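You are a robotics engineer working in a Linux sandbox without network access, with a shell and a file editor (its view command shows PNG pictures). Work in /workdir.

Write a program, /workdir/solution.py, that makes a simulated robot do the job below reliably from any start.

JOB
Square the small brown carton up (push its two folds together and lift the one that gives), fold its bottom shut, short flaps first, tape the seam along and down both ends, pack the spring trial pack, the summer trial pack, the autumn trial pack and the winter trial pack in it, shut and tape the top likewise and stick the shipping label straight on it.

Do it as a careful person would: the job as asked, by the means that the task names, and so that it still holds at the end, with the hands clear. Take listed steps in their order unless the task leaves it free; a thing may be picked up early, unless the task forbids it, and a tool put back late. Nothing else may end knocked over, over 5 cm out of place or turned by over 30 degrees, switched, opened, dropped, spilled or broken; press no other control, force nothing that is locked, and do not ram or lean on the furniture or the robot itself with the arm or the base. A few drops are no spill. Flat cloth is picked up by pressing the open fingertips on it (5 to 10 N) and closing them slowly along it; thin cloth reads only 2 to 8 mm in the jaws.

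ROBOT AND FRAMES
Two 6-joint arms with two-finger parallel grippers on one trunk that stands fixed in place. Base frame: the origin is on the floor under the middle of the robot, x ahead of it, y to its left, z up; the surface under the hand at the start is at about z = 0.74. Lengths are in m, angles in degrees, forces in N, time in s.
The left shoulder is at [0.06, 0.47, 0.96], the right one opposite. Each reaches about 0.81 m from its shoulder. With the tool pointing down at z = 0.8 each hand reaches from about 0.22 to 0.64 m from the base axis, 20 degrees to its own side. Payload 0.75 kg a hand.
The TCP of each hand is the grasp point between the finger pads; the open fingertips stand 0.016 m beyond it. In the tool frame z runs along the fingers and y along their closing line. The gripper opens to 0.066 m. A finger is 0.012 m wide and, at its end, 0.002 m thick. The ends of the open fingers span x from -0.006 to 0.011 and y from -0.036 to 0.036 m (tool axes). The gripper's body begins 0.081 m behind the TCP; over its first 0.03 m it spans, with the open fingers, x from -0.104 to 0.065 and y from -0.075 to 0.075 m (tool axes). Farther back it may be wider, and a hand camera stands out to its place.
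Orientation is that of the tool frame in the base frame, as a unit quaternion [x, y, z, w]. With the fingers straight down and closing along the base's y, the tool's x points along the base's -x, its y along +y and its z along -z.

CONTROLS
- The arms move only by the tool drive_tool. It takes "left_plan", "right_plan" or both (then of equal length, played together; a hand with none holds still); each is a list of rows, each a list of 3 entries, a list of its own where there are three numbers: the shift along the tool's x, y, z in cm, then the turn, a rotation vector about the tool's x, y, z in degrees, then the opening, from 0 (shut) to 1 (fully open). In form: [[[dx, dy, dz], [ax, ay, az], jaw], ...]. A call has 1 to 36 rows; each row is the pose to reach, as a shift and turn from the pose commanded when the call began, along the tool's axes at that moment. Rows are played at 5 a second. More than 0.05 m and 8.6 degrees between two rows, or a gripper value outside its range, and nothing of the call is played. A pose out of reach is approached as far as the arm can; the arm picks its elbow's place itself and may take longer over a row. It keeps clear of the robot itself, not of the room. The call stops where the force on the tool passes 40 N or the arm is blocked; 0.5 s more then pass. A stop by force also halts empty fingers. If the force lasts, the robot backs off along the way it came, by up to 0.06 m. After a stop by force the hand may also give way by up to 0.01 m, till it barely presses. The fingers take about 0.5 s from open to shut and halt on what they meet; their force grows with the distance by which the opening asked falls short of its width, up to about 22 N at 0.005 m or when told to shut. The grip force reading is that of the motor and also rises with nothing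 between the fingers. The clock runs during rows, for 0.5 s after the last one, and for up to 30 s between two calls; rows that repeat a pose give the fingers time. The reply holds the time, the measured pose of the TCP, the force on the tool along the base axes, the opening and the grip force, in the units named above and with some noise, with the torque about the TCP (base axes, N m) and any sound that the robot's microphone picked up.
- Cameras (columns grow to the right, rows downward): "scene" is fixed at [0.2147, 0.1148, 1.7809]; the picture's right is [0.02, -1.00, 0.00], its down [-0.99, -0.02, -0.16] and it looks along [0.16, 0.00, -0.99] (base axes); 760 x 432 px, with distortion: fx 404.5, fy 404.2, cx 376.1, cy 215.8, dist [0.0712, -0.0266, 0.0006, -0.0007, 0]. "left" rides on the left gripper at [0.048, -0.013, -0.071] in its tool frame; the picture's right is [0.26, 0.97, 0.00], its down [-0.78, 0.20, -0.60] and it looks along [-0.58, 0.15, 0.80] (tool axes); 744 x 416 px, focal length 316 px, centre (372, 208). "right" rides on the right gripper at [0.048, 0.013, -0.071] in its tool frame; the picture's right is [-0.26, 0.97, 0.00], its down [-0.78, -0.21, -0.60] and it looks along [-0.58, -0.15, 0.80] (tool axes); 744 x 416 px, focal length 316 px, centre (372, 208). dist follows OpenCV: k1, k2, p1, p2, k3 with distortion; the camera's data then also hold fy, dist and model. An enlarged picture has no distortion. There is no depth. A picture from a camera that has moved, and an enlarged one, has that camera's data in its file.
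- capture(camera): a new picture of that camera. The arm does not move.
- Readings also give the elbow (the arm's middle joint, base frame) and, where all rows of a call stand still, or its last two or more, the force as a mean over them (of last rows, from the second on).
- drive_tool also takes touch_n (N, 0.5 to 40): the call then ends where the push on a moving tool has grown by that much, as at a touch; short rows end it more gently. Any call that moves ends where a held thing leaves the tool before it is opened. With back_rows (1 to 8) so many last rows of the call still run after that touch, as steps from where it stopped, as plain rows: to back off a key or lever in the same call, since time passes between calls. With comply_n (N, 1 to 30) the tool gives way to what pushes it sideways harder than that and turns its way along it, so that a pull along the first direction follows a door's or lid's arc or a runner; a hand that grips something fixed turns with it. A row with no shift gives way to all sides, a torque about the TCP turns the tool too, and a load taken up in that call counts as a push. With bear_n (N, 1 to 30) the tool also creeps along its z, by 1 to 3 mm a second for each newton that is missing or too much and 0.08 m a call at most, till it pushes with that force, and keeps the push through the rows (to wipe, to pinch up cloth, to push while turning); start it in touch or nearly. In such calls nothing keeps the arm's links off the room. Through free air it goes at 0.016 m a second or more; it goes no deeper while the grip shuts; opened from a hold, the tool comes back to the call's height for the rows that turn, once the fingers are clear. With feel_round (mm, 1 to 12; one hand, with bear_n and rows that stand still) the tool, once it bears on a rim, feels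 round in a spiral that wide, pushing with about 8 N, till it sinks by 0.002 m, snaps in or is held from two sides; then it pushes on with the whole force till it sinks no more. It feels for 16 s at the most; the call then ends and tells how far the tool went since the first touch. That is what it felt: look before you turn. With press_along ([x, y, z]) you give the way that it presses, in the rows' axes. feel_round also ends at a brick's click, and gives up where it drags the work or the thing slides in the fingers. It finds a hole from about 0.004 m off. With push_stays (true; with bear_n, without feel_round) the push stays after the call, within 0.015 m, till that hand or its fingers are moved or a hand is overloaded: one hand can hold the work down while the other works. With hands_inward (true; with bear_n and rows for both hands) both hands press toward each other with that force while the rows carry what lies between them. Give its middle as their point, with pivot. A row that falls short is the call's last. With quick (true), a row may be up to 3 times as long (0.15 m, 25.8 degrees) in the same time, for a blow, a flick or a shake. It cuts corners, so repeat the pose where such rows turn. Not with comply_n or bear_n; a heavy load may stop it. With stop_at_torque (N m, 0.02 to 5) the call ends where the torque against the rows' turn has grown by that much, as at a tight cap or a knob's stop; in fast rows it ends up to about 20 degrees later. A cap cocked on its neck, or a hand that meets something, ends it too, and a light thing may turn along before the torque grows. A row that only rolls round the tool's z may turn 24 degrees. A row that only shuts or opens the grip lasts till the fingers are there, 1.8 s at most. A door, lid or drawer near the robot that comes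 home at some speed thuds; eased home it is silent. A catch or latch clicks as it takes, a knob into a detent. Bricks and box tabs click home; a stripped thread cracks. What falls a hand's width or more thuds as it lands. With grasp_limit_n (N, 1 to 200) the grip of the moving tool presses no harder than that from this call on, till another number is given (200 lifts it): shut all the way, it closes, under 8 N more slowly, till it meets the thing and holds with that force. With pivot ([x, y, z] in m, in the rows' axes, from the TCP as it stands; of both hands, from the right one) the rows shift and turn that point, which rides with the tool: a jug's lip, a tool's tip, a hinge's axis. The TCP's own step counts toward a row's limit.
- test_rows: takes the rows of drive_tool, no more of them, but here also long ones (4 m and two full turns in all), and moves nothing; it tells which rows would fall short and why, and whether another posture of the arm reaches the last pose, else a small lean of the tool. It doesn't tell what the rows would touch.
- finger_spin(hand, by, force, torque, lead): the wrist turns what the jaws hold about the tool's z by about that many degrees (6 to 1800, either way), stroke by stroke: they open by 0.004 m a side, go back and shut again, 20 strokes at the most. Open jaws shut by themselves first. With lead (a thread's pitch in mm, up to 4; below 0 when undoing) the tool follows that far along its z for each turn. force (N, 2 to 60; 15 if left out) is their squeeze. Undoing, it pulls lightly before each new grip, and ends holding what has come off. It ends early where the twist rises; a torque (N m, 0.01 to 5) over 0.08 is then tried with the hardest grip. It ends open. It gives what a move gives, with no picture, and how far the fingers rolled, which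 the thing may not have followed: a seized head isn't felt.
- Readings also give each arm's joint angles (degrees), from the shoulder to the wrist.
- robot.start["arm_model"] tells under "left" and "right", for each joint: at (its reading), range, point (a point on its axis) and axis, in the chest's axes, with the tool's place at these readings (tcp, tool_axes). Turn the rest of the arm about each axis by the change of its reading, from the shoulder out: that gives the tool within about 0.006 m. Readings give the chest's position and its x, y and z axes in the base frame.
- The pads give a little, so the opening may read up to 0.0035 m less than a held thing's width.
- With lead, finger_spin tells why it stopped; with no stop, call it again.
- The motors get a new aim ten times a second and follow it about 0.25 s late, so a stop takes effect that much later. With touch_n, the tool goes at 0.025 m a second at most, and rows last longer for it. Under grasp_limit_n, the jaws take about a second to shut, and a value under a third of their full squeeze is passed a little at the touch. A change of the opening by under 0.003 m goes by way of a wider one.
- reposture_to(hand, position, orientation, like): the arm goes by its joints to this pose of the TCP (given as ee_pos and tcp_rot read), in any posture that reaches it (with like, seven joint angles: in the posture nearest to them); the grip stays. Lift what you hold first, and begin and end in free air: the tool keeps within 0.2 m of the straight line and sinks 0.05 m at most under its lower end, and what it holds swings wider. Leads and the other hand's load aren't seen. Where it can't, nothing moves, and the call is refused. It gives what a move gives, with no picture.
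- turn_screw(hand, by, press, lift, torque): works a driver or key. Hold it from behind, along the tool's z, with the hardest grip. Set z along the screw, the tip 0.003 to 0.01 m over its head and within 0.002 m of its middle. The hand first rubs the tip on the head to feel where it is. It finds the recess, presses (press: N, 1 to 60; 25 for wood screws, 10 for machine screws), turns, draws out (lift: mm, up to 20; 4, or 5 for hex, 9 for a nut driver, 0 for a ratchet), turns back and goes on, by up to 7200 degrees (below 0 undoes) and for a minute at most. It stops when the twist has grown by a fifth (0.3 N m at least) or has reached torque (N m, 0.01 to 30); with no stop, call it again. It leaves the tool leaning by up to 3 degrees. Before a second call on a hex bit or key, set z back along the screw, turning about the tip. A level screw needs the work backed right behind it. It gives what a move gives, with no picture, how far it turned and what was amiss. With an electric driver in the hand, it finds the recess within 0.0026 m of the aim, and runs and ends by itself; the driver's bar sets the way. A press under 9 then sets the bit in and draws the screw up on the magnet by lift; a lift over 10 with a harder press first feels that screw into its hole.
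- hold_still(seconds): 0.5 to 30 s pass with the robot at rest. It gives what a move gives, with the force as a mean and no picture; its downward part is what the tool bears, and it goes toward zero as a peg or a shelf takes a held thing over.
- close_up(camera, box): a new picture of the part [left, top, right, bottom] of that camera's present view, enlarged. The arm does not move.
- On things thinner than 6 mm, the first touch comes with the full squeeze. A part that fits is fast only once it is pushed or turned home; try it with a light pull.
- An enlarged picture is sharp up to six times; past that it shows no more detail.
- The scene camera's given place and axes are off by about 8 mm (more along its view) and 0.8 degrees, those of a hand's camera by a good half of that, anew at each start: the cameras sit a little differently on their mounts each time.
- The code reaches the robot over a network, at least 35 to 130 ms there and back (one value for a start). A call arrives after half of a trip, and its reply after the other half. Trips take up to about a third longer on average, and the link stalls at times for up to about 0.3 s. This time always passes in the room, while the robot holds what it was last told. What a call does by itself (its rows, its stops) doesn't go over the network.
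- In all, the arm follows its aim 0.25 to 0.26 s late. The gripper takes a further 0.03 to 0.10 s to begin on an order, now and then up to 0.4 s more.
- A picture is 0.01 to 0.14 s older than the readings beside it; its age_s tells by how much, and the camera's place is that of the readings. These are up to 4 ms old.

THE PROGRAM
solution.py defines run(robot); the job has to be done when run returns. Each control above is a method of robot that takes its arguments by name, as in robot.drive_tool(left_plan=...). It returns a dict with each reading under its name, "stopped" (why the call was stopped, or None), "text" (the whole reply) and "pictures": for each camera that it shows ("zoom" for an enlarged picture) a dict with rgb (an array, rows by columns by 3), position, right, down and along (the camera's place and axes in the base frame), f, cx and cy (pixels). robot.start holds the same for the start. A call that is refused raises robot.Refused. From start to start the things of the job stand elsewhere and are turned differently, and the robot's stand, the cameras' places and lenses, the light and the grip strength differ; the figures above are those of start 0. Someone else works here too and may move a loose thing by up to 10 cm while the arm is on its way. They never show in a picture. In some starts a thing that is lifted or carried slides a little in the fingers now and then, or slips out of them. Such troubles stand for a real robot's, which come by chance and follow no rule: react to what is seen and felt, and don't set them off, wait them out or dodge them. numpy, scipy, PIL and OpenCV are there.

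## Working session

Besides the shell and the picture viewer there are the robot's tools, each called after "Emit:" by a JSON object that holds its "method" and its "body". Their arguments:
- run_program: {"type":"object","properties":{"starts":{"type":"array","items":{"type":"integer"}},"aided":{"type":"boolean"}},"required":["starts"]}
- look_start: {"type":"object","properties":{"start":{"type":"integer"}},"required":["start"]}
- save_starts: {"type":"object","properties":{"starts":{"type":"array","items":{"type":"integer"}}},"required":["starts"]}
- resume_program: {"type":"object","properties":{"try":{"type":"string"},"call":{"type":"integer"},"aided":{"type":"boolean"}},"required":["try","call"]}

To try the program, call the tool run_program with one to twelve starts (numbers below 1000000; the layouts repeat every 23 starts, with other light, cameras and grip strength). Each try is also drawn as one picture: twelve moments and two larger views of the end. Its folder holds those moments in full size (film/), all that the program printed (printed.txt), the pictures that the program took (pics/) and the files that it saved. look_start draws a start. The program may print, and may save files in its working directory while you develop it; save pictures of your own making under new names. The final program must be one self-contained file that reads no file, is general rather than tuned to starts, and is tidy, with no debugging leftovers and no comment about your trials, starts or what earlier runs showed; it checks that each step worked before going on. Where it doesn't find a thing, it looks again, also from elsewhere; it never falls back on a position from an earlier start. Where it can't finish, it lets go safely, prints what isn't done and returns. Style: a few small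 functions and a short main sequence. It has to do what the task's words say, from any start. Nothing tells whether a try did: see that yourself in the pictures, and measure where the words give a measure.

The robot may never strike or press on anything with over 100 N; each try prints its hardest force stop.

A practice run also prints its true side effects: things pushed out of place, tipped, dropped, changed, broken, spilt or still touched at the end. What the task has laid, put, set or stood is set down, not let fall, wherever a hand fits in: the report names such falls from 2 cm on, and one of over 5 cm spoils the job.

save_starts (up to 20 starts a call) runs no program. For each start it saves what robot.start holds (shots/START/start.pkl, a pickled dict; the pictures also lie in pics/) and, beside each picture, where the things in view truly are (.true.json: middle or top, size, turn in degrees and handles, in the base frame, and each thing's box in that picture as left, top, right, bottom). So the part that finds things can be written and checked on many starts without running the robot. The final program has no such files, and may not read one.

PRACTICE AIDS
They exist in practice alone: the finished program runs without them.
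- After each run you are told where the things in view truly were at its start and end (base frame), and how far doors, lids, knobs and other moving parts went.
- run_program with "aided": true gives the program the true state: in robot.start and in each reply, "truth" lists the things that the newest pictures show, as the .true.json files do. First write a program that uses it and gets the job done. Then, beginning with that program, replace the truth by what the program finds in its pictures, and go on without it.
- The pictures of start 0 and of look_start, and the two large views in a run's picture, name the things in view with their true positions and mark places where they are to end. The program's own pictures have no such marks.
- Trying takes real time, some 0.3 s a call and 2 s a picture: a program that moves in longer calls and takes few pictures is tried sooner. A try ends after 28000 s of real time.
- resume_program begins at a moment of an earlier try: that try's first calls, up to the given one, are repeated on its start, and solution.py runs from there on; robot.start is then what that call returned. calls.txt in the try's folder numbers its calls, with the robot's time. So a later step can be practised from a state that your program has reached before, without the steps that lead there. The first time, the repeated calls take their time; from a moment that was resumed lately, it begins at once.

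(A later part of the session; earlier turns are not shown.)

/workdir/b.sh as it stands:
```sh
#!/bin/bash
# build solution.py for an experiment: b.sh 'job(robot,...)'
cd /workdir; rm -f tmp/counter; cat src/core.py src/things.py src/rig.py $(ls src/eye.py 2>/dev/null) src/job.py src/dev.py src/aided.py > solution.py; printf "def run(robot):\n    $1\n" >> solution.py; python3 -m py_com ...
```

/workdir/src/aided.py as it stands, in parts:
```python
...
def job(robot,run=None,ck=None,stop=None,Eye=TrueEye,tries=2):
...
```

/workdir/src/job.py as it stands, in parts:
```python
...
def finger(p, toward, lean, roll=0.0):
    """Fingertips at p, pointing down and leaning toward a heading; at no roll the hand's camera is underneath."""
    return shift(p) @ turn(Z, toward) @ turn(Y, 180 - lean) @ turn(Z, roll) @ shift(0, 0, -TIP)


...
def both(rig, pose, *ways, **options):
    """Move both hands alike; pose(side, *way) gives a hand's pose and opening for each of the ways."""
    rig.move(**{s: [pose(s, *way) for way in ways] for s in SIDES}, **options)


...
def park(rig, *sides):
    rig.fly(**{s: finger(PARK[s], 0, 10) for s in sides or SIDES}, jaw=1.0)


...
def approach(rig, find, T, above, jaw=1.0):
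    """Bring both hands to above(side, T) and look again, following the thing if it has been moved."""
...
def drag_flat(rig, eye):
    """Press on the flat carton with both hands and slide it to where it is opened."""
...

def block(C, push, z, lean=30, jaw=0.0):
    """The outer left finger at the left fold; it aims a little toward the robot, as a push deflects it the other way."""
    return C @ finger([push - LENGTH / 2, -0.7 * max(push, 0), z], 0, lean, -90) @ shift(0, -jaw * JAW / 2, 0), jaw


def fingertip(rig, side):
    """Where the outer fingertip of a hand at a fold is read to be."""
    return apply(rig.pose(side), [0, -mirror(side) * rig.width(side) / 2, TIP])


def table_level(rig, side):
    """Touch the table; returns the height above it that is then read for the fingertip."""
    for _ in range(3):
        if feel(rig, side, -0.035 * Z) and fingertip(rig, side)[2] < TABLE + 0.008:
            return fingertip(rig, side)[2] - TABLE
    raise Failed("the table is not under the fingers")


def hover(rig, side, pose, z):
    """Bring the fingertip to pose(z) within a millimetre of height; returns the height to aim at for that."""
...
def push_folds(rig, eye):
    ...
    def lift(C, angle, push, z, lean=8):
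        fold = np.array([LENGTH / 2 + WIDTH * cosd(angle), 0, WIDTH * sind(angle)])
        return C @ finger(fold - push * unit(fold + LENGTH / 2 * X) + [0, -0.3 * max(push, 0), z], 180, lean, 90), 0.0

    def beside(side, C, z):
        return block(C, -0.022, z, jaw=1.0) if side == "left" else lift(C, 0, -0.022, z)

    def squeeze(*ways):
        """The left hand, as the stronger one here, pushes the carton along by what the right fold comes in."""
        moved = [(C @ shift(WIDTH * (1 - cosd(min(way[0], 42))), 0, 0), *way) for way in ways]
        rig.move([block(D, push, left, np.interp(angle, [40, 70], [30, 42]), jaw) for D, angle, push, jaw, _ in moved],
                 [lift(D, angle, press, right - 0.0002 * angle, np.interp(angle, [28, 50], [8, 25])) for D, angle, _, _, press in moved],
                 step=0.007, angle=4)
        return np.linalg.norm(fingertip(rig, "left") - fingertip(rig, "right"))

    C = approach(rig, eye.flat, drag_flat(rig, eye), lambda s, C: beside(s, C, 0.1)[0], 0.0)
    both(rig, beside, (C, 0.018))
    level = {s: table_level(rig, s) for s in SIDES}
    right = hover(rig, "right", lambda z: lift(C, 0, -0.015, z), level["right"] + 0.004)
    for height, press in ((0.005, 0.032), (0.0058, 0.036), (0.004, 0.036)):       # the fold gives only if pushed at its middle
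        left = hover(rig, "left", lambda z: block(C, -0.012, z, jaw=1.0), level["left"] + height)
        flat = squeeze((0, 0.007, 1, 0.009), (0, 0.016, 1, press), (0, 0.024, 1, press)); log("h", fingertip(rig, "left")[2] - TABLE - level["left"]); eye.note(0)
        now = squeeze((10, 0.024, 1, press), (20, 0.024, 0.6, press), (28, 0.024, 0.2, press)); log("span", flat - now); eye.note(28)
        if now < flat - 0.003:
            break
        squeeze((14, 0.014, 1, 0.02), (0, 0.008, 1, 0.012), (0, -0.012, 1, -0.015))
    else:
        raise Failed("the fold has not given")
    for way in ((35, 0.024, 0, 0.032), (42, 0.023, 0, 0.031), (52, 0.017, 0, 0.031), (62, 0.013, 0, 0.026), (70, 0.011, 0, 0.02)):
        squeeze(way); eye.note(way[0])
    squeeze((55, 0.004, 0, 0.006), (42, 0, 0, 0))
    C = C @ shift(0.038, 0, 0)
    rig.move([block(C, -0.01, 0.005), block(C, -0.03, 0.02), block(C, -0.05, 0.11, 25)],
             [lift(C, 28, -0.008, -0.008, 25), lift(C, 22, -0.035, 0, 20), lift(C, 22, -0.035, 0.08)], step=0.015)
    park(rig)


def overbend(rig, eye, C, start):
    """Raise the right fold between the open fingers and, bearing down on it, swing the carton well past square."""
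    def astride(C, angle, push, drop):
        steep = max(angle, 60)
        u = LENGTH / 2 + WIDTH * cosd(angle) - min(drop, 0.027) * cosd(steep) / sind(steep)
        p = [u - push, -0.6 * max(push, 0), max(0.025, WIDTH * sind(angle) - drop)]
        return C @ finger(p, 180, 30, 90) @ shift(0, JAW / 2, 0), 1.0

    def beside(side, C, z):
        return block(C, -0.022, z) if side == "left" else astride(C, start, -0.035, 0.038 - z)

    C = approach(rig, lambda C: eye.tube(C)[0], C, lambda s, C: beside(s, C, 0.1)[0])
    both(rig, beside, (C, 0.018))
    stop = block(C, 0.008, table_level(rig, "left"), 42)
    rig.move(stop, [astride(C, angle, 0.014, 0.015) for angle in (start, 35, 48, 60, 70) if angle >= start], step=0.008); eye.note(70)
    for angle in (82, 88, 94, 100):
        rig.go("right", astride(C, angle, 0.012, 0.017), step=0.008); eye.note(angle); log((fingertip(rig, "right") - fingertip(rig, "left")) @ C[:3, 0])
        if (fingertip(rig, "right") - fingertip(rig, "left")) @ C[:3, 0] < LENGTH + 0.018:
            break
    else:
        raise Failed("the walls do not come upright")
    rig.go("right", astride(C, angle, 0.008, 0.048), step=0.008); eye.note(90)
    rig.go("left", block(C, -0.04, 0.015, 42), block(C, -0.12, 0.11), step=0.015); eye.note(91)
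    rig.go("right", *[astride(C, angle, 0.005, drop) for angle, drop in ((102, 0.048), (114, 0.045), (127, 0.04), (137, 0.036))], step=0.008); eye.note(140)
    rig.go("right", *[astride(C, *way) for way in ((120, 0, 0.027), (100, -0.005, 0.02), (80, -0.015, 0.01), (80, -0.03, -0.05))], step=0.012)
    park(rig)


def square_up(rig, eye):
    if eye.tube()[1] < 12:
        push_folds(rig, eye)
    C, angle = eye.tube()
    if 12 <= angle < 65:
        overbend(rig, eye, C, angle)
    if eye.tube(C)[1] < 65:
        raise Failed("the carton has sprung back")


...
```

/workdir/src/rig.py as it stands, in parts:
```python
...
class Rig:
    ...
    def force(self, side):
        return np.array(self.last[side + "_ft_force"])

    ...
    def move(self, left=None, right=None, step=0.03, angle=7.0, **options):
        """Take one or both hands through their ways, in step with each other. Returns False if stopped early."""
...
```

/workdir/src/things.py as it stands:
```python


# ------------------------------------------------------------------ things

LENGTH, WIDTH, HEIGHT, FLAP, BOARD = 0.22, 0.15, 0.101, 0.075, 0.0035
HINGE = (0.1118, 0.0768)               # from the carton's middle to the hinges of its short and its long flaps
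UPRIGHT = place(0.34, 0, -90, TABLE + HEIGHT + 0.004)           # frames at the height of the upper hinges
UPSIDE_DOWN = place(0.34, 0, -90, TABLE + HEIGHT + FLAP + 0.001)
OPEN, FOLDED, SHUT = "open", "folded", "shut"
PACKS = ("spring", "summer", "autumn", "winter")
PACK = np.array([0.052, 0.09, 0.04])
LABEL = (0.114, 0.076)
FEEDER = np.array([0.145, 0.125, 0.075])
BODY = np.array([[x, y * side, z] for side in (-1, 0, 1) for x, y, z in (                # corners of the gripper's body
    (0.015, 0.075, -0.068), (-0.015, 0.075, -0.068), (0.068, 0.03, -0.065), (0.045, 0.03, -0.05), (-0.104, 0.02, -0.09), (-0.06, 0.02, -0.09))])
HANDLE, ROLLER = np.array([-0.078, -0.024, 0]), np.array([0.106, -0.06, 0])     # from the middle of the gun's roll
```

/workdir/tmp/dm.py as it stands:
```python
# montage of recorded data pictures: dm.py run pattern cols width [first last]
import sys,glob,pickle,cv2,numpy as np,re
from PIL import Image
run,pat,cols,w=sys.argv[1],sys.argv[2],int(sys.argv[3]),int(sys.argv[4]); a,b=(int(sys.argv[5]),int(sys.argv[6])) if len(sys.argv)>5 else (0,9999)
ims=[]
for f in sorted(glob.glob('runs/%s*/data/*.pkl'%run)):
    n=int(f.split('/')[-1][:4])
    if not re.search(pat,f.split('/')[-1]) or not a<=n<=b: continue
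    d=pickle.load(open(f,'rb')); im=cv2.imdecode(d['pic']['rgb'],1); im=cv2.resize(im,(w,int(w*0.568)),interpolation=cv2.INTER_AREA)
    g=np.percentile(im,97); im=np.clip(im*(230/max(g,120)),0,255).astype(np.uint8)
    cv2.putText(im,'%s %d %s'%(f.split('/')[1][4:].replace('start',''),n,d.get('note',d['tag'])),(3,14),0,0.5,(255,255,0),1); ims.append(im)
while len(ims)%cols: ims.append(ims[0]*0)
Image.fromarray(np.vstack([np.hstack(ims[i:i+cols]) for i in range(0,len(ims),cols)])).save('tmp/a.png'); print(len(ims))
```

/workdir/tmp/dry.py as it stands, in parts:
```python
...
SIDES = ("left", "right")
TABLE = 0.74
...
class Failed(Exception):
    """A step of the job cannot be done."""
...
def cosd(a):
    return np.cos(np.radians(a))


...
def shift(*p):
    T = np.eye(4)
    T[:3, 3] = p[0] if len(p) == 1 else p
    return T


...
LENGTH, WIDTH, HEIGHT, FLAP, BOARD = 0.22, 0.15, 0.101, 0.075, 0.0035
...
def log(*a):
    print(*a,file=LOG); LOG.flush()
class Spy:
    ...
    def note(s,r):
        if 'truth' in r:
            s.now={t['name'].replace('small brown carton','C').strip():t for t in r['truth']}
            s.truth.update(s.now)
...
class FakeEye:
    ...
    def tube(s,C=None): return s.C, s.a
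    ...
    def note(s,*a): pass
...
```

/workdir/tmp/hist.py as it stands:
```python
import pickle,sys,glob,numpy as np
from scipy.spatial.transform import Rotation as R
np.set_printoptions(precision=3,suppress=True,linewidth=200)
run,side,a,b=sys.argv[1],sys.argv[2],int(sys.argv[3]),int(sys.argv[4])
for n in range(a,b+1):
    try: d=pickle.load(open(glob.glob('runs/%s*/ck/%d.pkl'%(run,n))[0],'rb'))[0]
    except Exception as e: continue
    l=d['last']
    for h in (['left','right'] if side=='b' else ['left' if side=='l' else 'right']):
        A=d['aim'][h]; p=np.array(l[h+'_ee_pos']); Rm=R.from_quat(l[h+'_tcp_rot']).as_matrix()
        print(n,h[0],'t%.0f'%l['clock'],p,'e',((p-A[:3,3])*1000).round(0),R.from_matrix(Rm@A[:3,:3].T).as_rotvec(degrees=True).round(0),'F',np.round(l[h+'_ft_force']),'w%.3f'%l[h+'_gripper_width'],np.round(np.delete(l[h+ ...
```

Emit:
{"method": "run_program", "body": {"starts": [11,10,20,14,8], "aided": true}}

```text
start 11: the program ran to its end; ended at 182 s after 134 calls; force stops 0; side effects: none; picture: runs/079_start11/film.png
truly, at the start (base frame, m): small brown carton middle [0.387, -0.12, 0.742], turned -88.0 degrees; spring trial pack middle [0.31, 0.357, 0.76], turned -109.0 degrees; small brown carton inside top [0.343, -0.122, 0.818], turned -88.0 degrees; summer trial pack middle [0.29, 0.193, 0.76], turned 73.0 degrees; autumn trial pack middle [0.442, 0.344, 0.76], turned 149.0 degrees; winter trial pack middle [0.438, 0.142, 0.76], turned 128.0 degrees; shipping label middle [0.575, 0.172, 0.815], turned -97.0 degrees; small brown carton left wall middle [0.386, -0.085, 0.748], turned to 2.0 degrees (shut 90.0, open 0.0); small brown carton left bottom flap middle [0.301, -0.088, 0.748],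 turned to 0.0 degrees (shut 90.0, open 0.0); small brown carton front bottom flap middle [0.298, -0.123, 0.742], turned to 0.0 degrees (shut 90.0, open 0.0); small brown carton left top flap middle [0.471, -0.083, 0.748], turned to 0.0 degrees (shut 90.0, open 0.0); small brown carton front top flap middle [0.476, -0.118, 0.742], turned to 0.0 degrees (shut 90.0, open 0.0); small brown carton back wall middle [0.392, -0.27, 0.751], turned to 178.0 degrees (shut 90.0, open 0.0); small brown carton back bottom flap middle [0.303, -0.273, 0.751], turned to 0.0 degrees (shut 90.0, open 0.0); small brown carton back top flap middle [0.48, -0.267, 0.751], turned to 0.0 degrees (shut 90.0, open 0.0); label feeder middle [0.601, 0.168, 0.777], turned -97.0 degrees
truly, at the end (base frame, m): spring trial pack middle [0.31, 0.357, 0.76], turned -109.0 degrees; small brown carton inside top [0.363, 0.017, 0.818], turned -93.0 degrees; summer trial pack middle [0.351, 0.237, 0.76], turned 92.0 degrees; autumn trial pack middle [0.442, 0.344, 0.76], turned 149.0 degrees; winter trial pack middle [0.553, 0.396, 0.76], turned 34.0 degrees; shipping label middle [0.575, 0.172, 0.815], turned -97.0 degrees; red tape gun middle [0.418, -0.505, 0.769], turned 16.0 degrees; small brown carton right wall middle [0.398, -0.17, 0.744], turned to 2.0 degrees (shut 90.0, open 0.0); small brown carton back bottom flap middle [0.311, -0.13, 0.751], turned to 0.0 degrees (shut 90.0, open 0.0); small brown carton back wall middle [0.4, -0.135, 0.751], turned to 178.0 degrees (shut 90.0, open 0.0); small brown carton right top flap middle [0.483, -0.174, 0.744], turned to 0.0 degrees (shut 90.0, open 0.0)
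truly, parts that move: small brown carton left wall turns from 90 (shut) to 0 (open) degrees: 2 at the start, 2 to 2 on the way, 2 at the end; small brown carton left bottom flap turns from 90 (shut) to 0 (open) degrees: 0 at the start, 0 to 0 on the way, 0 at the end; small brown carton front bottom flap turns from 90 (shut) to 0 (open) degrees: 0 at the start, 0 to 0.1 on the way, 0.1 at the end; small brown carton left top flap turns from 90 (shut) to 0 (open) degrees: 0 at the start, 0 to 0 on the way, 0 at the end; small brown carton front top flap turns from 90 (shut) to 0 (open) degrees: 0 at the start, 0 to 0.1 on the way, 0.1 at the end; small brown carton back wall turns from 90 (shut) to 0 (open) degrees: 178 at the start, 178 to 178 on the way, 178 at the end; small brown carton back bottom flap turns from 90 (shut) to 0 (open) degrees: 0 at the start, 0 to 0 on the way, 0 at the end; small brown carton back top flap turns from 90 (shut) to 0 (open) degrees: 0 at the start, 0 to 0 on the way, 0 at the end
square up: the carton has sprung back
square up: the carton has sprung back

start 10: the program ran to its end; ended at 135 s after 86 calls; force stops 2, the hardest at 42 N; side effects: none; picture: runs/079_start10/film.png
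truly, at the start (base frame, m): spring trial pack middle [0.246, 0.255, 0.76], turned -58.0 degrees; small brown carton inside top [0.272, -0.116, 0.818], turned -56.0 degrees; summer trial pack middle [0.389, 0.41, 0.76], turned -66.0 degrees; autumn trial pack middle [0.405, 0.235, 0.76], turned -62.0 degrees; winter trial pack middle [0.312, 0.11, 0.76], turned -147.0 degrees; shipping label middle [0.526, 0.193, 0.815], turned -108.0 degrees; small brown carton left wall middle [0.289, -0.062, 0.748], turned to 2.0 degrees (shut 90.0, open 0.0); small brown carton left top flap middle [0.36, -0.015, 0.748], turned to 0.0 degrees (shut 90.0, open 0.0); small brown carton front top flap middle [0.383, -0.042, 0.742], turned to 0.0 degrees (shut 90.0, open 0.0); small brown carton left bottom flap middle [0.218, -0.109, 0.748], turned to 0.0 degrees (shut 90.0, open 0.0); small brown carton front bottom flap middle [0.235, -0.14, 0.742], turned to 0.0 degrees (shut 90.0, open 0.0); small brown carton back wall middle [0.392, -0.216, 0.751], turned to 178.0 degrees (shut 90.0, open 0.0); small brown carton back top flap middle [0.466, -0.167, 0.751], turned to 0.0 degrees (shut 90.0, open 0.0); label feeder middle [0.551, 0.185, 0.777], turned -108.0 degrees; small brown carton back bottom flap middle [0.318, -0.265, 0.751], turned to 0.0 degrees (shut 90.0, open 0.0); small brown carton right wall middle [0.411, -0.245, 0.744], turned to 2.0 degrees (shut 90.0, open 0.0)
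truly, at the end (base frame, m): small brown carton middle [0.414, -0.073, 0.742], turned -90.0 degrees; spring trial pack middle [0.246, 0.255, 0.76], turned -58.0 degrees; small brown carton inside top [0.369, -0.072, 0.818], turned -90.0 degrees; autumn trial pack middle [0.405, 0.235, 0.76], turned -62.0 degrees; winter trial pack middle [0.531, 0.42, 0.76], turned -90.0 degrees; shipping label middle [0.526, 0.193, 0.815], turned -108.0 degrees; red tape gun middle [0.43, -0.425, 0.769], turned 23.0 degrees; small brown carton right bottom flap middle [0.328, -0.257, 0.745], turned to -0.0 degrees (shut 90.0, open 0.0); small brown carton back bottom flap middle [0.324, -0.222, 0.751], turned to 0.1 degrees (shut 90.0, open 0.0); small brown carton right wall middle [0.413, -0.258, 0.745], turned to 2.2 degrees (shut 90.0, open 0.0); small brown carton back wall middle [0.413, -0.222, 0.752], turned to 177.8 degrees (shut 90.0, open 0.0); small brown carton right top flap middle [0.498, -0.258, 0.745], turned to -0.1 degrees (shut 90.0, open 0.0); small brown carton back top flap middle [0.502, -0.223, 0.751], turned to 0.1 degrees (shut 90.0, open 0.0)
truly, parts that move: small brown carton left wall turns from 90 (shut) to 0 (open) degrees: 2 at the start, 2 to 18 on the way, 2.2 at the end; small brown carton left top flap turns from 90 (shut) to 0 (open) degrees: 0 at the start, 0 to 0 on the way, 0 at the end; small brown carton front top flap turns from 90 (shut) to 0 (open) degrees: 0 at the start, 0 to 0.1 on the way, 0 at the end; small brown carton left bottom flap turns from 90 (shut) to 0 (open) degrees: 0 at the start, 0 to 0 on the way, 0 at the end; small brown carton front bottom flap turns from 90 (shut) to 0 (open) degrees: 0 at the start, 0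 to 0.1 on the way, 0.1 at the end; small brown carton back wall turns from 90 (shut) to 0 (open) degrees: 178 at the start, 162 to 178 on the way, 177.8 at the end; small brown carton back top flap turns from 90 (shut) to 0 (open) degrees: 0 at the start, 0 to 0.1 on the way, 0.1 at the end; small brown carton back bottom flap turns from 90 (shut) to 0 (open) degrees: 0 at the start, 0 to 0.1 on the way, 0.1 at the end
square up: stopped in row 2 (left hand): the force on the tool passed its limit at 40 N (the readings are from after the stop); the commanded pose is now the measured one
square up: stopped in row 2 (left hand): the force on the tool passed its limit at 42 N (the readings are from after the stop); the commanded pose is now the measured one

start 20: the program ran to its end; ended at 165 s after 121 calls; force stops 0; side effects: none; picture: runs/079_start20/film.png
truly, at the start (base frame, m): small brown carton middle [0.4, -0.045, 0.742], turned -90.0 degrees; spring trial pack middle [0.305, 0.27, 0.76], turned -88.0 degrees; small brown carton inside top [0.355, -0.045, 0.818], turned -90.0 degrees; summer trial pack middle [0.377, 0.191, 0.76], turned -106.0 degrees; autumn trial pack middle [0.43, 0.27, 0.76], turned -91.0 degrees; winter trial pack middle [0.441, 0.348, 0.76], turned 96.0 degrees; shipping label middle [0.555, 0.23, 0.815], turned -90.0 degrees; small brown carton left bottom flap middle [0.315, -0.01, 0.748], turned to 0.0 degrees (shut 90.0, open 0.0); small brown carton left wall middle [0.4, -0.01, 0.748], turned to 2.0 degrees (shut 90.0, open 0.0); small brown carton front bottom flap middle [0.311, -0.045, 0.742], turned to 0.0 degrees (shut 90.0, open 0.0); small brown carton left top flap middle [0.485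, -0.01, 0.748], turned to 0.0 degrees (shut 90.0, open 0.0); small brown carton front top flap middle [0.489, -0.045, 0.742], turned to 0.0 degrees (shut 90.0, open 0.0); small brown carton back bottom flap middle [0.311, -0.195, 0.751], turned to 0.0 degrees (shut 90.0, open 0.0); small brown carton back wall middle [0.4, -0.195, 0.751], turned to 178.0 degrees (shut 90.0, open 0.0); small brown carton back top flap middle [0.489, -0.195, 0.751], turned to 0.0 degrees (shut 90.0, open 0.0); label feeder middle [0.581, 0.23, 0.777], turned -90.0 degrees
truly, at the end (base frame, m): small brown carton middle [0.433, -0.055, 0.742], turned -93.0 degrees; spring trial pack middle [0.305, 0.27, 0.76], turned -88.0 degrees; small brown carton inside top [0.389, -0.053, 0.818], turned -93.0 degrees; summer trial pack middle [0.31, 0.42, 0.76], turned -89.0 degrees; autumn trial pack middle [0.43, 0.27, 0.76], turned -91.0 degrees; winter trial pack middle [0.441, 0.348, 0.76], turned 96.0 degrees; shipping label middle [0.555, 0.23, 0.815], turned -90.0 degrees; red tape gun middle [0.414, -0.476, 0.769], turned 10.0 degrees; small brown carton right bottom flap middle [0.338, -0.234, 0.757], turned to -0.0 degrees (shut 90.0, open 0.0); small brown carton back bottom flap middle [0.336, -0.196, 0.776], turned to 0.0 degrees (shut 90.0, open 0.0); small brown carton right wall middle [0.422, -0.239, 0.757], turned to 11.7 degrees (shut 90.0, open 0.0); small brown carton back wall middle [0.425, -0.202, 0.776], turned to 168.3 degrees (shut 90.0, open 0.0); small brown carton back top flap middle [0.513, -0.207, 0.776], turned to 0.0 degrees (shut 90.0, open 0.0)
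truly, parts that move: small brown carton left bottom flap turns from 90 (shut) to 0 (open) degrees: 0 at the start, 0 to 0 on the way, 0 at the end; small brown carton left wall turns from 90 (shut) to 0 (open) degrees: 2 at the start, 2 to 59.2 on the way, 11.7 at the end; small brown carton front bottom flap turns from 90 (shut) to 0 (open) degrees: 0 at the start, 0 to 0.5 on the way, 0.5 at the end; small brown carton left top flap turns from 90 (shut) to 0 (open) degrees: 0 at the start, 0 to 0 on the way, 0 at the end; small brown carton front top flap turns from 90 (shut) to 0 (open) degrees: 0 at the start, 0 to 0.1 on the way, 0.1 at the end; small brown carton back bottom flap turns from 90 (shut) to 0 (open) degrees: 0 at the start, 0 to 0 on the way, 0 at the end; small brown carton back wall turns from 90 (shut) to 0 (open) degrees: 178 at the start, 120.8 to 178 on the way, 168.3 at the end; small brown carton back top flap turns from 90 (shut) to 0 (open) degrees: 0 at the start, 0 to 0 on the way, 0 at the end
square up: the carton has sprung back
square up: the carton has sprung back

start 14: the program ran to its end; ended at 212 s after 130 calls; force stops 0; side effects: none; picture: runs/079_start14/film.png
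truly, at the start (base frame, m): small brown carton middle [0.462, -0.097, 0.742], turned -69.0 degrees; spring trial pack middle [0.413, 0.293, 0.76], turned -151.0 degrees; small brown carton inside top [0.42, -0.113, 0.818], turned -69.0 degrees; summer trial pack middle [0.403, 0.133, 0.76], turned -70.0 degrees; autumn trial pack middle [0.547, 0.334, 0.76], turned -167.0 degrees; winter trial pack middle [0.548, 0.189, 0.76], turned -131.0 degrees; shipping label middle [0.674, 0.184, 0.815], turned -108.0 degrees; small brown carton left bottom flap middle [0.37, -0.095, 0.748], turned to 0.0 degrees (shut 90.0, open 0.0); small brown carton left wall middle [0.449, -0.064, 0.748], turned to 2.0 degrees (shut 90.0, open 0.0); small brown carton front bottom flap middle [0.379, -0.129, 0.742], turned to 0.0 degrees (shut 90.0, open 0.0); small brown carton left top flap middle [0.528, -0.033, 0.748], turned to 0.0 degrees (shut 90.0, open 0.0); small brown carton front top flap middle [0.545, -0.065, 0.742], turned to 0.0 degrees (shut 90.0, open 0.0); small brown carton back bottom flap middle [0.433, -0.269, 0.751], turned to 0.0 degrees (shut 90.0, open 0.0); small brown carton back wall middle [0.516, -0.237, 0.751], turned to 178.0 degrees (shut 90.0, open 0.0); small brown carton back top flap middle [0.598, -0.205, 0.751], turned to 0.0 degrees (shut 90.0, open 0.0); label feeder middle [0.699, 0.175, 0.777], turned -108.0 degrees
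truly, at the end (base frame, m): small brown carton middle [0.478, -0.078, 0.742], turned -91.0 degrees; spring trial pack middle [0.413, 0.293, 0.76], turned -151.0 degrees; small brown carton inside top [0.434, -0.078, 0.819], turned -91.0 degrees; summer trial pack middle [0.424, 0.42, 0.76], turned -89.0 degrees; autumn trial pack middle [0.547, 0.334, 0.76], turned -167.0 degrees; winter trial pack middle [0.553, 0.44, 0.76], turned -89.0 degrees; shipping label middle [0.674, 0.184, 0.815], turned -108.0 degrees; small brown carton right bottom flap middle [0.39, -0.262, 0.744], turned to -0.1 degrees (shut 90.0, open 0.0); small brown carton back bottom flap middle [0.387, -0.227, 0.751], turned to 0.5 degrees (shut 90.0, open 0.0); red tape gun middle [0.512, -0.476, 0.769], turned -7.0 degrees; small brown carton right wall middle [0.475, -0.264, 0.744], turned to 2.0 degrees (shut 90.0, open 0.0); small brown carton back wall middle [0.476, -0.228, 0.751], turned to 178.0 degrees (shut 90.0, open 0.0)
truly, parts that move: small brown carton left bottom flap turns from 90 (shut) to 0 (open) degrees: 0 at the start, 0 to 0.2 on the way, 0.2 at the end; small brown carton left wall turns from 90 (shut) to 0 (open) degrees: 2 at the start, 2 to 15.9 on the way, 2 at the end; small brown carton front bottom flap turns from 90 (shut) to 0 (open) degrees: 0 at the start, 0 to 0.1 on the way, 0 at the end; small brown carton left top flap turns from 90 (shut) to 0 (open) degrees: 0 at the start, -0.1 to 0.2 on the way, 0.1 at the end; small brown carton front top flap turns from 90 (shut) to 0 (open) degrees: 0 at the start, 0 to 0.7 on the way, 0.1 at the end; small brown carton back bottom flap turns from 90 (shut) to 0 (open) degrees: 0 at the start, 0 to 0.6 on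 the way, 0.5 at the end; small brown carton back wall turns from 90 (shut) to 0 (open) degrees: 178 at the start, 164.1 to 178 on the way, 178 at the end; small brown carton back top flap turns from 90 (shut) to 0 (open) degrees: 0 at the start, 0 to 0.6 on the way, 0.5 at the end
set aside: the winter pack is not between the fingers
square up: stopped in row 3 (right hand): the arm was blocked; the commanded pose is now the measured one
square up: stopped in row 3 (right hand): the arm was blocked; the commanded pose is now the measured one

start 8: the program ran to its end; ended at 145 s after 92 calls; force stops 2, the hardest at 40 N; side effects: none; picture: runs/079_start8/film.png
truly, at the start (base frame, m): spring trial pack middle [0.454, 0.326, 0.76], turned 140.0 degrees; small brown carton inside top [0.362, -0.111, 0.818], turned -81.0 degrees; summer trial pack middle [0.339, 0.374, 0.76], turned -25.0 degrees; autumn trial pack middle [0.433, 0.16, 0.76], turned 52.0 degrees; winter trial pack middle [0.583, 0.166, 0.76], turned 120.0 degrees; shipping label middle [0.575, 0.329, 0.815], turned -117.0 degrees; small brown carton left bottom flap middle [0.316, -0.083, 0.748], turned to 0.0 degrees (shut 90.0, open 0.0); label feeder middle [0.599, 0.317, 0.777], turned -117.0 degrees; small brown carton front bottom flap middle [0.318, -0.118, 0.742], turned to 0.0 degrees (shut 90.0, open 0.0); small brown carton left wall middle [0.4, -0.069, 0.748], turned to 2.0 degrees (shut 90.0, open 0.0); small brown carton left top flap middle [0.484, -0.055, 0.748], turned to 0.0 degrees (shut 90.0, open 0.0); small brown carton back bottom flap middle [0.342, -0.266, 0.751], turned to 0.0 degrees (shut 90.0, open 0.0); small brown carton front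 top flap middle [0.493, -0.089, 0.742], turned to 0.0 degrees (shut 90.0, open 0.0); small brown carton back wall middle [0.43, -0.252, 0.751], turned to 178.0 degrees (shut 90.0, open 0.0); small brown carton back top flap middle [0.518, -0.237, 0.751], turned to 0.0 degrees (shut 90.0, open 0.0)
truly, at the end (base frame, m): small brown carton middle [0.435, -0.077, 0.742], turned -90.0 degrees; spring trial pack middle [0.454, 0.326, 0.76], turned 140.0 degrees; small brown carton inside top [0.391, -0.077, 0.818], turned -90.0 degrees; summer trial pack middle [0.339, 0.374, 0.76], turned -25.0 degrees; autumn trial pack middle [0.343, 0.236, 0.76], turned 89.0 degrees; winter trial pack middle [0.475, 0.431, 0.76], turned 87.0 degrees; shipping label middle [0.575, 0.329, 0.815], turned -117.0 degrees; small brown carton right bottom flap middle [0.351, -0.262, 0.745], turned to -0.0 degrees (shut 90.0, open 0.0); small brown carton back bottom flap middle [0.347, -0.227, 0.752], turned to 0.1 degrees (shut 90.0, open 0.0); small brown carton right wall middle [0.436, -0.262, 0.745], turned to 2.3 degrees (shut 90.0, open 0.0); small brown carton back wall middle [0.436, -0.227, 0.752], turned to 177.7 degrees (shut 90.0, open 0.0); small brown carton right top flap middle [0.521, -0.262, 0.745], turned to -0.0 degrees (shut 90.0, open 0.0); small brown carton back top flap middle [0.525, -0.226, 0.752], turned to 0.1 degrees (shut 90.0, open 0.0); label feeder middle [0.599, 0.317, 0.777], turned -117.0 degrees; red tape gun middle [0.602, -0.421, 0.769], turned -4.0 degrees
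truly, parts that move: small brown carton left bottom flap turns from 90 (shut) to 0 (open) degrees: 0 at the start, 0 to 0 on the way, 0 at the end; small brown carton front bottom flap turns from 90 (shut) to 0 (open) degrees: 0 at the start, 0 to 0.1 on the way, 0 at the end; small brown carton left wall turns from 90 (shut) to 0 (open) degrees: 2 at the start, 2 to 16.1 on the way, 2.3 at the end; small brown carton left top flap turns from 90 (shut) to 0 (open) degrees: 0 at the start, 0 to 0 on the way, 0 at the end; small brown carton back bottom flap turns from 90 (shut) to 0 (open) degrees: 0 at the start, 0 to 0.1 on the way, 0.1 at the end; small brown carton front top flap turns from 90 (shut) to 0 (open) degrees: 0 at the start, 0 to 0.1 on the way, 0 at the end; small brown carton back wall turns from 90 (shut) to 0 (open) degrees: 178 at the start, 164 to 178 on the way, 177.7 at the end; small brown carton back top flap turns from 90 (shut) to 0 (open) degrees: 0 at the start, 0 to 0.1 on the way, 0.1 at the end
square up: stopped in row 10 (left hand): the force on the tool passed its limit at 40 N (the readings are from after the stop); the commanded pose is now the measured one
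square up: stopped in row 2 (left hand): the force on the tool passed its limit at 40 N (the readings are from after the stop); the commanded pose is now the measured one
```

```bash
cd /workdir; for s in 11 10 20 14 8; do echo == $s; sed -n '/== 4/,$p' runs/079_start$s/log.txt | grep -v -E "LIMIT|tube|PRINT" | cut -c1-80 | head -12; done; python3 tmp/dm.py 079_start20 note 4 470 0 56;  python3 tmp/hist.py 079_start20 b 36 50 | cut -c1-120 | awk 'int((NR-1)/2)%2==1'
```

```text
== 11
== 4 squaring the carton up
h 0.01019459924620203
    0 2 [ 0.397 -0.029] -89 [-4  5  0] [-1 -1  1]
span 0.020375250765400588
    28 2 [ 0.397 -0.029] -89 [ 1 -1  2] [ 0  0 -3]
    35 2 [ 0.397 -0.029] -89 [-2  4  3] [ 3  2 -3]
    42 2 [ 0.397 -0.029] -89 [-4  4  2] [ 4  1 -3]
    52 2 [ 0.397 -0.029] -89 [ 4 -6  3] [ 2  1 -2]
    62 2 [ 0.397 -0.029] -89 [ 2 -6  3] [ 1  0 -3]
    70 2 [ 0.398 -0.028] -89 [ 2 -4  2] [ 1  0 -3]
h 0.011176051224241035
    0 2 [0.407 0.006] -93 [-3  4  2] [-3 -3  1]
== 10
== 4 squaring the carton up
h 0.0026403756697349623
    0 2 [ 0.39  -0.055] -85 [-12  28  16] [  0 -20   6]
span 0.005113472928409968
    28 17 [ 0.4   -0.071] -88 [-3 21 10] [  2 -19  -4]
    35 15 [ 0.402 -0.072] -87 [-9 31 20] [  5 -21   0]
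  #47 drive_tool: stopped in row 2 (left hand): the force on the tool passed its
h 0.004414692083544947
    0 2 [ 0.402 -0.055] -87 [-12  24  17] [ -4 -21  10]
span 0.005859003386330663
    28 18 [ 0.412 -0.069] -90 [ 0 19 11] [  1 -17  -2]
    35 15 [ 0.413 -0.068] -90 [-7 28 16] [  6 -19   0]
== 20
== 4 squaring the carton up
h 0.009470256854103964
    0 2 [ 0.403 -0.01 ] -92 [-2  4  1] [-2 -2  1]
span 0.01751173880981355
    28 2 [ 0.403 -0.01 ] -92 [ 1 -1  2] [ 0  0 -2]
    35 2 [ 0.403 -0.01 ] -92 [-3  5  4] [ 4  2 -2]
    42 2 [ 0.404 -0.012] -92 [-3  4  3] [ 4  1 -1]
    52 2 [ 0.404 -0.012] -92 [ 3 -5  2] [ 3  2 -2]
    62 2 [ 0.404 -0.011] -92 [ 2 -4  2] [ 0 -1 -4]
    70 2 [ 0.408 -0.008] -93 [ 1 -1  0] [ 1  1 -2]
h 0.0048692347499394995
    0 2 [ 0.418 -0.036] -92 [-7 20 15] [ -7 -21  11]
== 14
== 4 squaring the carton up
h 0.004742078915011216
    0 2 [ 0.454 -0.052] -87 [-10  18  10] [ -3 -15   6]
span 0.004345326691292117
    28 16 [ 0.464 -0.063] -91 [ 2 14  5] [  0 -13  -3]
    35 2 [ 0.465 -0.062] -90 [-10  26  14] [  6 -14  -1]
    42 2 [ 0.47  -0.068] -91 [-11  26  13] [  6 -14   0]
    52 2 [ 0.473 -0.069] -90 [-2 20 15] [  3 -22   2]
  #90 drive_tool: stopped in row 3 (right hand): the arm was blocked; the comman
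h 0.0027273715303183232
    0 2 [ 0.455 -0.046] -89 [-6 16  6] [ -4 -15   5]
span 0.0036983391237932484
== 8
== 4 squaring the carton up
  #59 drive_tool: stopped in row 10 (left hand): the force on the tool passed it
h 0.004612819490860898
    0 2 [ 0.415 -0.062] -86 [-13  27  18] [ -4 -21  10]
span 0.0006498612862934072
    28 2 [ 0.426 -0.074] -89 [-2 23 17] [  1 -20  -1]
h 0.0015183895338186648
    0 2 [ 0.422 -0.059] -87 [-10  25  13] [ -5 -19  10]
span 0.003157767257318922
    28 16 [ 0.432 -0.074] -90 [-2 21 12] [  2 -19  -3]
    35 12 [ 0.434 -0.073] -89 [-9 29 17] [  5 -17  -1]
  #88 drive_tool: stopped in row 2 (left hand): the force on the tool passed its
8
37 l t50 [0.402 0.059 0.774] e [ 2.  3. -0.] [0. 0. 0.] F [0. 0. 1.] w0.066 [42 41 91 41 34 11] 
37 r t50 [ 0.395 -0.321  0.761] e [-5.  1. -6.] [0. 0. 0.] F [ 2. -0. -2.] w0.000 [ 20  26 119  14  34   8] 
39 l t52 [0.402 0.059 0.775] e [ 2.  3. -2.] [0. 0. 0.] F [-1.  1.  0.] w0.066 [42 41 91 41 34 11] 
39 r t52 [ 0.395 -0.321  0.761] e [-5.  1. -6.] [0. 0. 0.] F [ 1.  0. -3.] w0.000 [ 20  26 119  14  34   8] 
41 l t56 [0.384 0.023 0.78 ] e [1. 3. 2.] [ 0.  0. -0.] F [-2.  4.  1.] w0.066 [47 42 88 37 34 18] 
41 r t56 [ 0.387 -0.275  0.767] e [-3. -0.  1.] [ 0. -0. -0.] F [-2. -2.  1.] w0.000 [ 27  26 117  13  34  16] 
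43 l t59 [0.387 0.024 0.77 ] e [ 3. -2.  5.] [-0. -0. -0.] F [ 1. -1.  2.] w0.013 [47 43 88 39 33 16] 
43 r t59 [ 0.384 -0.276  0.818] e [-7. -0. -7.] [0. 1. 0.] F [ 0.  0. -2.] w0.000 [ 27  18 116  11  43  19] 
45 l t60 [0.386 0.025 0.764] e [3. 4. 2.] [0. 0. 0.] F [-3.  5.  4.] w0.000 [47 44 88 39 32 17] 
45 r t60 [ 0.389 -0.276  0.834] e [-2.  1. -3.] [0. 0. 0.] F [ 4.  2. -2.] w0.000 [ 24  16 116  18  44  11] 
47 l t61 [0.388 0.014 0.764] e [4. 3. 3.] [ 1. -0.  0.] F [-3.  4.  3.] w0.000 [47 45 85 39 32 17] 
47 r t61 [ 0.389 -0.278  0.845] e [-2.  2. -3.] [ 0. -0.  0.] F [ 4.  1. -1.] w0.000 [ 21  14 118  26  44   2] 
49 l t63 [0.387 0.013 0.763] e [-1. -5.  2.] [-0. -0. -1.] F [ 3. -5.  2.] w0.000 [46 45 88 51 31  5] 
49 r t63 [ 0.387 -0.262  0.858] e [-3.  1. -4.] [-0.  0.  0.] F [ 3.  2. -2.] w0.000 [ 21  13 118  34  45  -4] 
```

View /workdir/tmp/a.png

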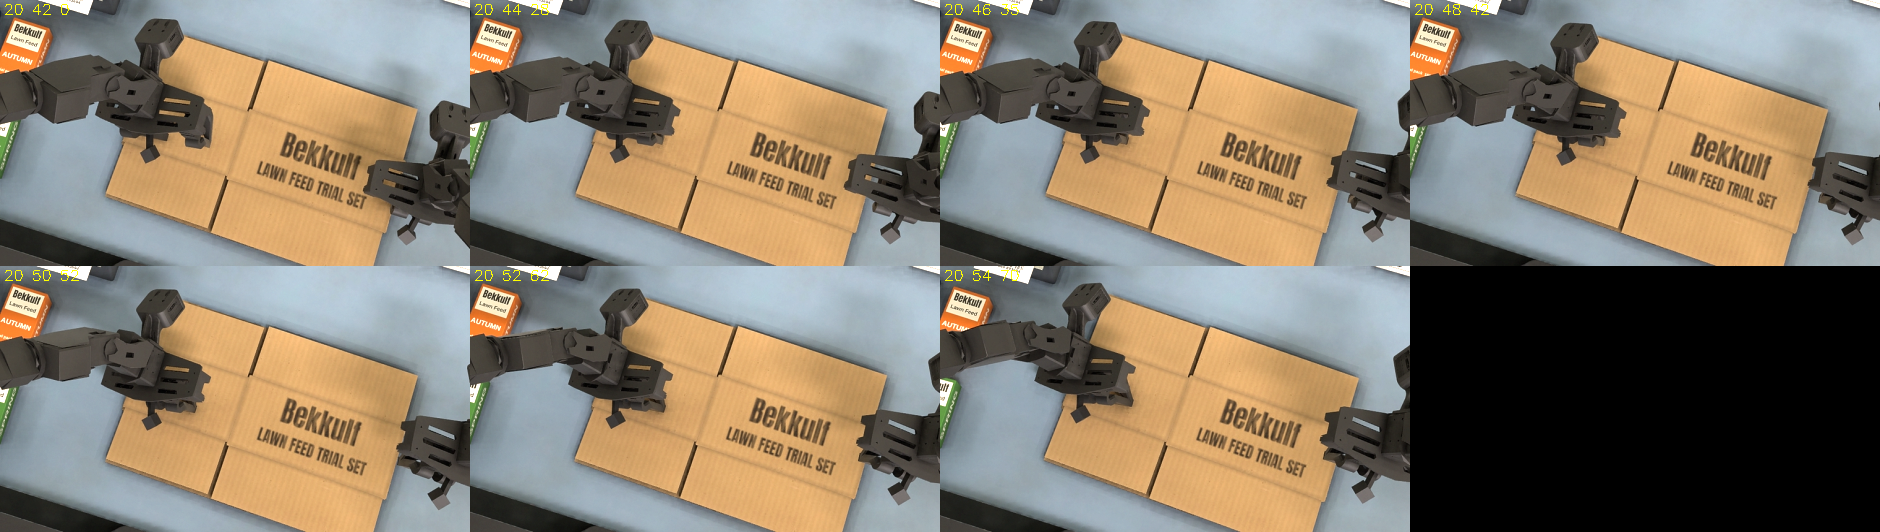

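```bash
cd /workdir && python3 - <<'EOF'
s=open('src/job.py').read()
a=s.index('def block(C, push'); b=s.index('def fingertip')
s=s[:a]+'''def block(C, push, z, lean=42):
    """The shut left hand at the left fold; it aims a little toward the robot, as a push deflects it the other way."""
    return C @ finger([push - LENGTH / 2, -0.7 * max(push, 0), z], 0, lean, -90), 0.0


'''+s[b:]
a=s.index('    def beside(side, C, z):\n        return block(C, -0.022, z, jaw=1.0)'); b=s.index('def overbend')
s=s[:a]+'''    def beside(side, C, z):
        return block(C, -0.022, z) if side == "left" else lift(C, 0, -0.022, z)

    def squeeze(*ways):
        """Both hands share the way by which the folds come together; returns how far apart they then are."""
        moved = [(C @ shift(WIDTH / 2 * (1 - cosd(min(way[0], 42))), 0, 0), *way) for way in ways]
        rig.move([block(D, push, left) for D, _, push, _ in moved],
                 [lift(D, angle, press, right - 0.0002 * angle, np.interp(angle, [28, 50], [8, 25])) for D, angle, _, press in moved],
                 step=0.007, angle=4)
        return np.linalg.norm(fingertip(rig, "left") - fingertip(rig, "right"))

    C = approach(rig, eye.flat, drag_flat(rig, eye), lambda s, C: beside(s, C, 0.1)[0], 0.0)
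    both(rig, beside, (C, 0.018))
    level = {s: table_level(rig, s) for s in SIDES}; log(level)
    right = hover(rig, "right", lambda z: lift(C, 0, -0.015, z), level["right"] + 0.004)
    for height, press in ((0.001, 0.032), (0.0025, 0.035), (0, 0.036)):       # the fold gives only if pushed at its middle
        left = hover(rig, "left", lambda z: block(C, -0.012, z), level["left"] + height)
        flat = squeeze((0, 0.005, 0.009), (0, 0.012, press), (0, 0.02, press)); log("h", fingertip(rig, "left")[2] - TABLE - level["left"]); eye.note(0)
        if (rig.force("right") - rig.force("left")) @ C[:3, 0] < 18:
            raise Failed("a finger has slipped over its fold")
        now = squeeze((10, 0.02, press), (20, 0.02, press), (28, 0.019, press)); log("span", flat - now); eye.note(28)
        if now < flat - 0.003:
            break
        squeeze((14, 0.014, 0.02), (0, 0.008, 0.012), (0, -0.012, -0.015))
    else:
        raise Failed("the fold has not given")
    for way in ((36, 0.018, 0.03), (46, 0.016, 0.028), (56, 0.013, 0.025), (66, 0.011, 0.021), (76, 0.009, 0.018)):
        squeeze(way); eye.note(way[0])
    squeeze((58, 0.004, 0.006), (42, 0, 0))
    C = C @ shift(0.019, 0, 0)
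    rig.move([block(C, -0.01, 0.005), block(C, -0.03, 0.02), block(C, -0.05, 0.11, 25)],
             [lift(C, 28, -0.008, -0.008, 25), lift(C, 22, -0.035, 0, 20), lift(C, 22, -0.035, 0.08)], step=0.015)
    park(rig)


'''+s[b:]
s=s.replace('stop = block(C, 0.008, table_level(rig, "left"), 42)','stop = block(C, 0.008, table_level(rig, "left"))').replace('block(C, -0.04, 0.015, 42), block(C, -0.12, 0.11)','block(C, -0.04, 0.015), block(C, -0.12, 0.11, 30)')
s=s.replace("if eye.tube()[1] < 12:","if eye.tube()[1] < 9:").replace("if 12 <= angle < 65:","if 9 <= angle < 65:")
open('src/job.py','w').write(s)
EOF
./b.sh 'job(robot)'
```

```text
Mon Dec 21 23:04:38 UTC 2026
```

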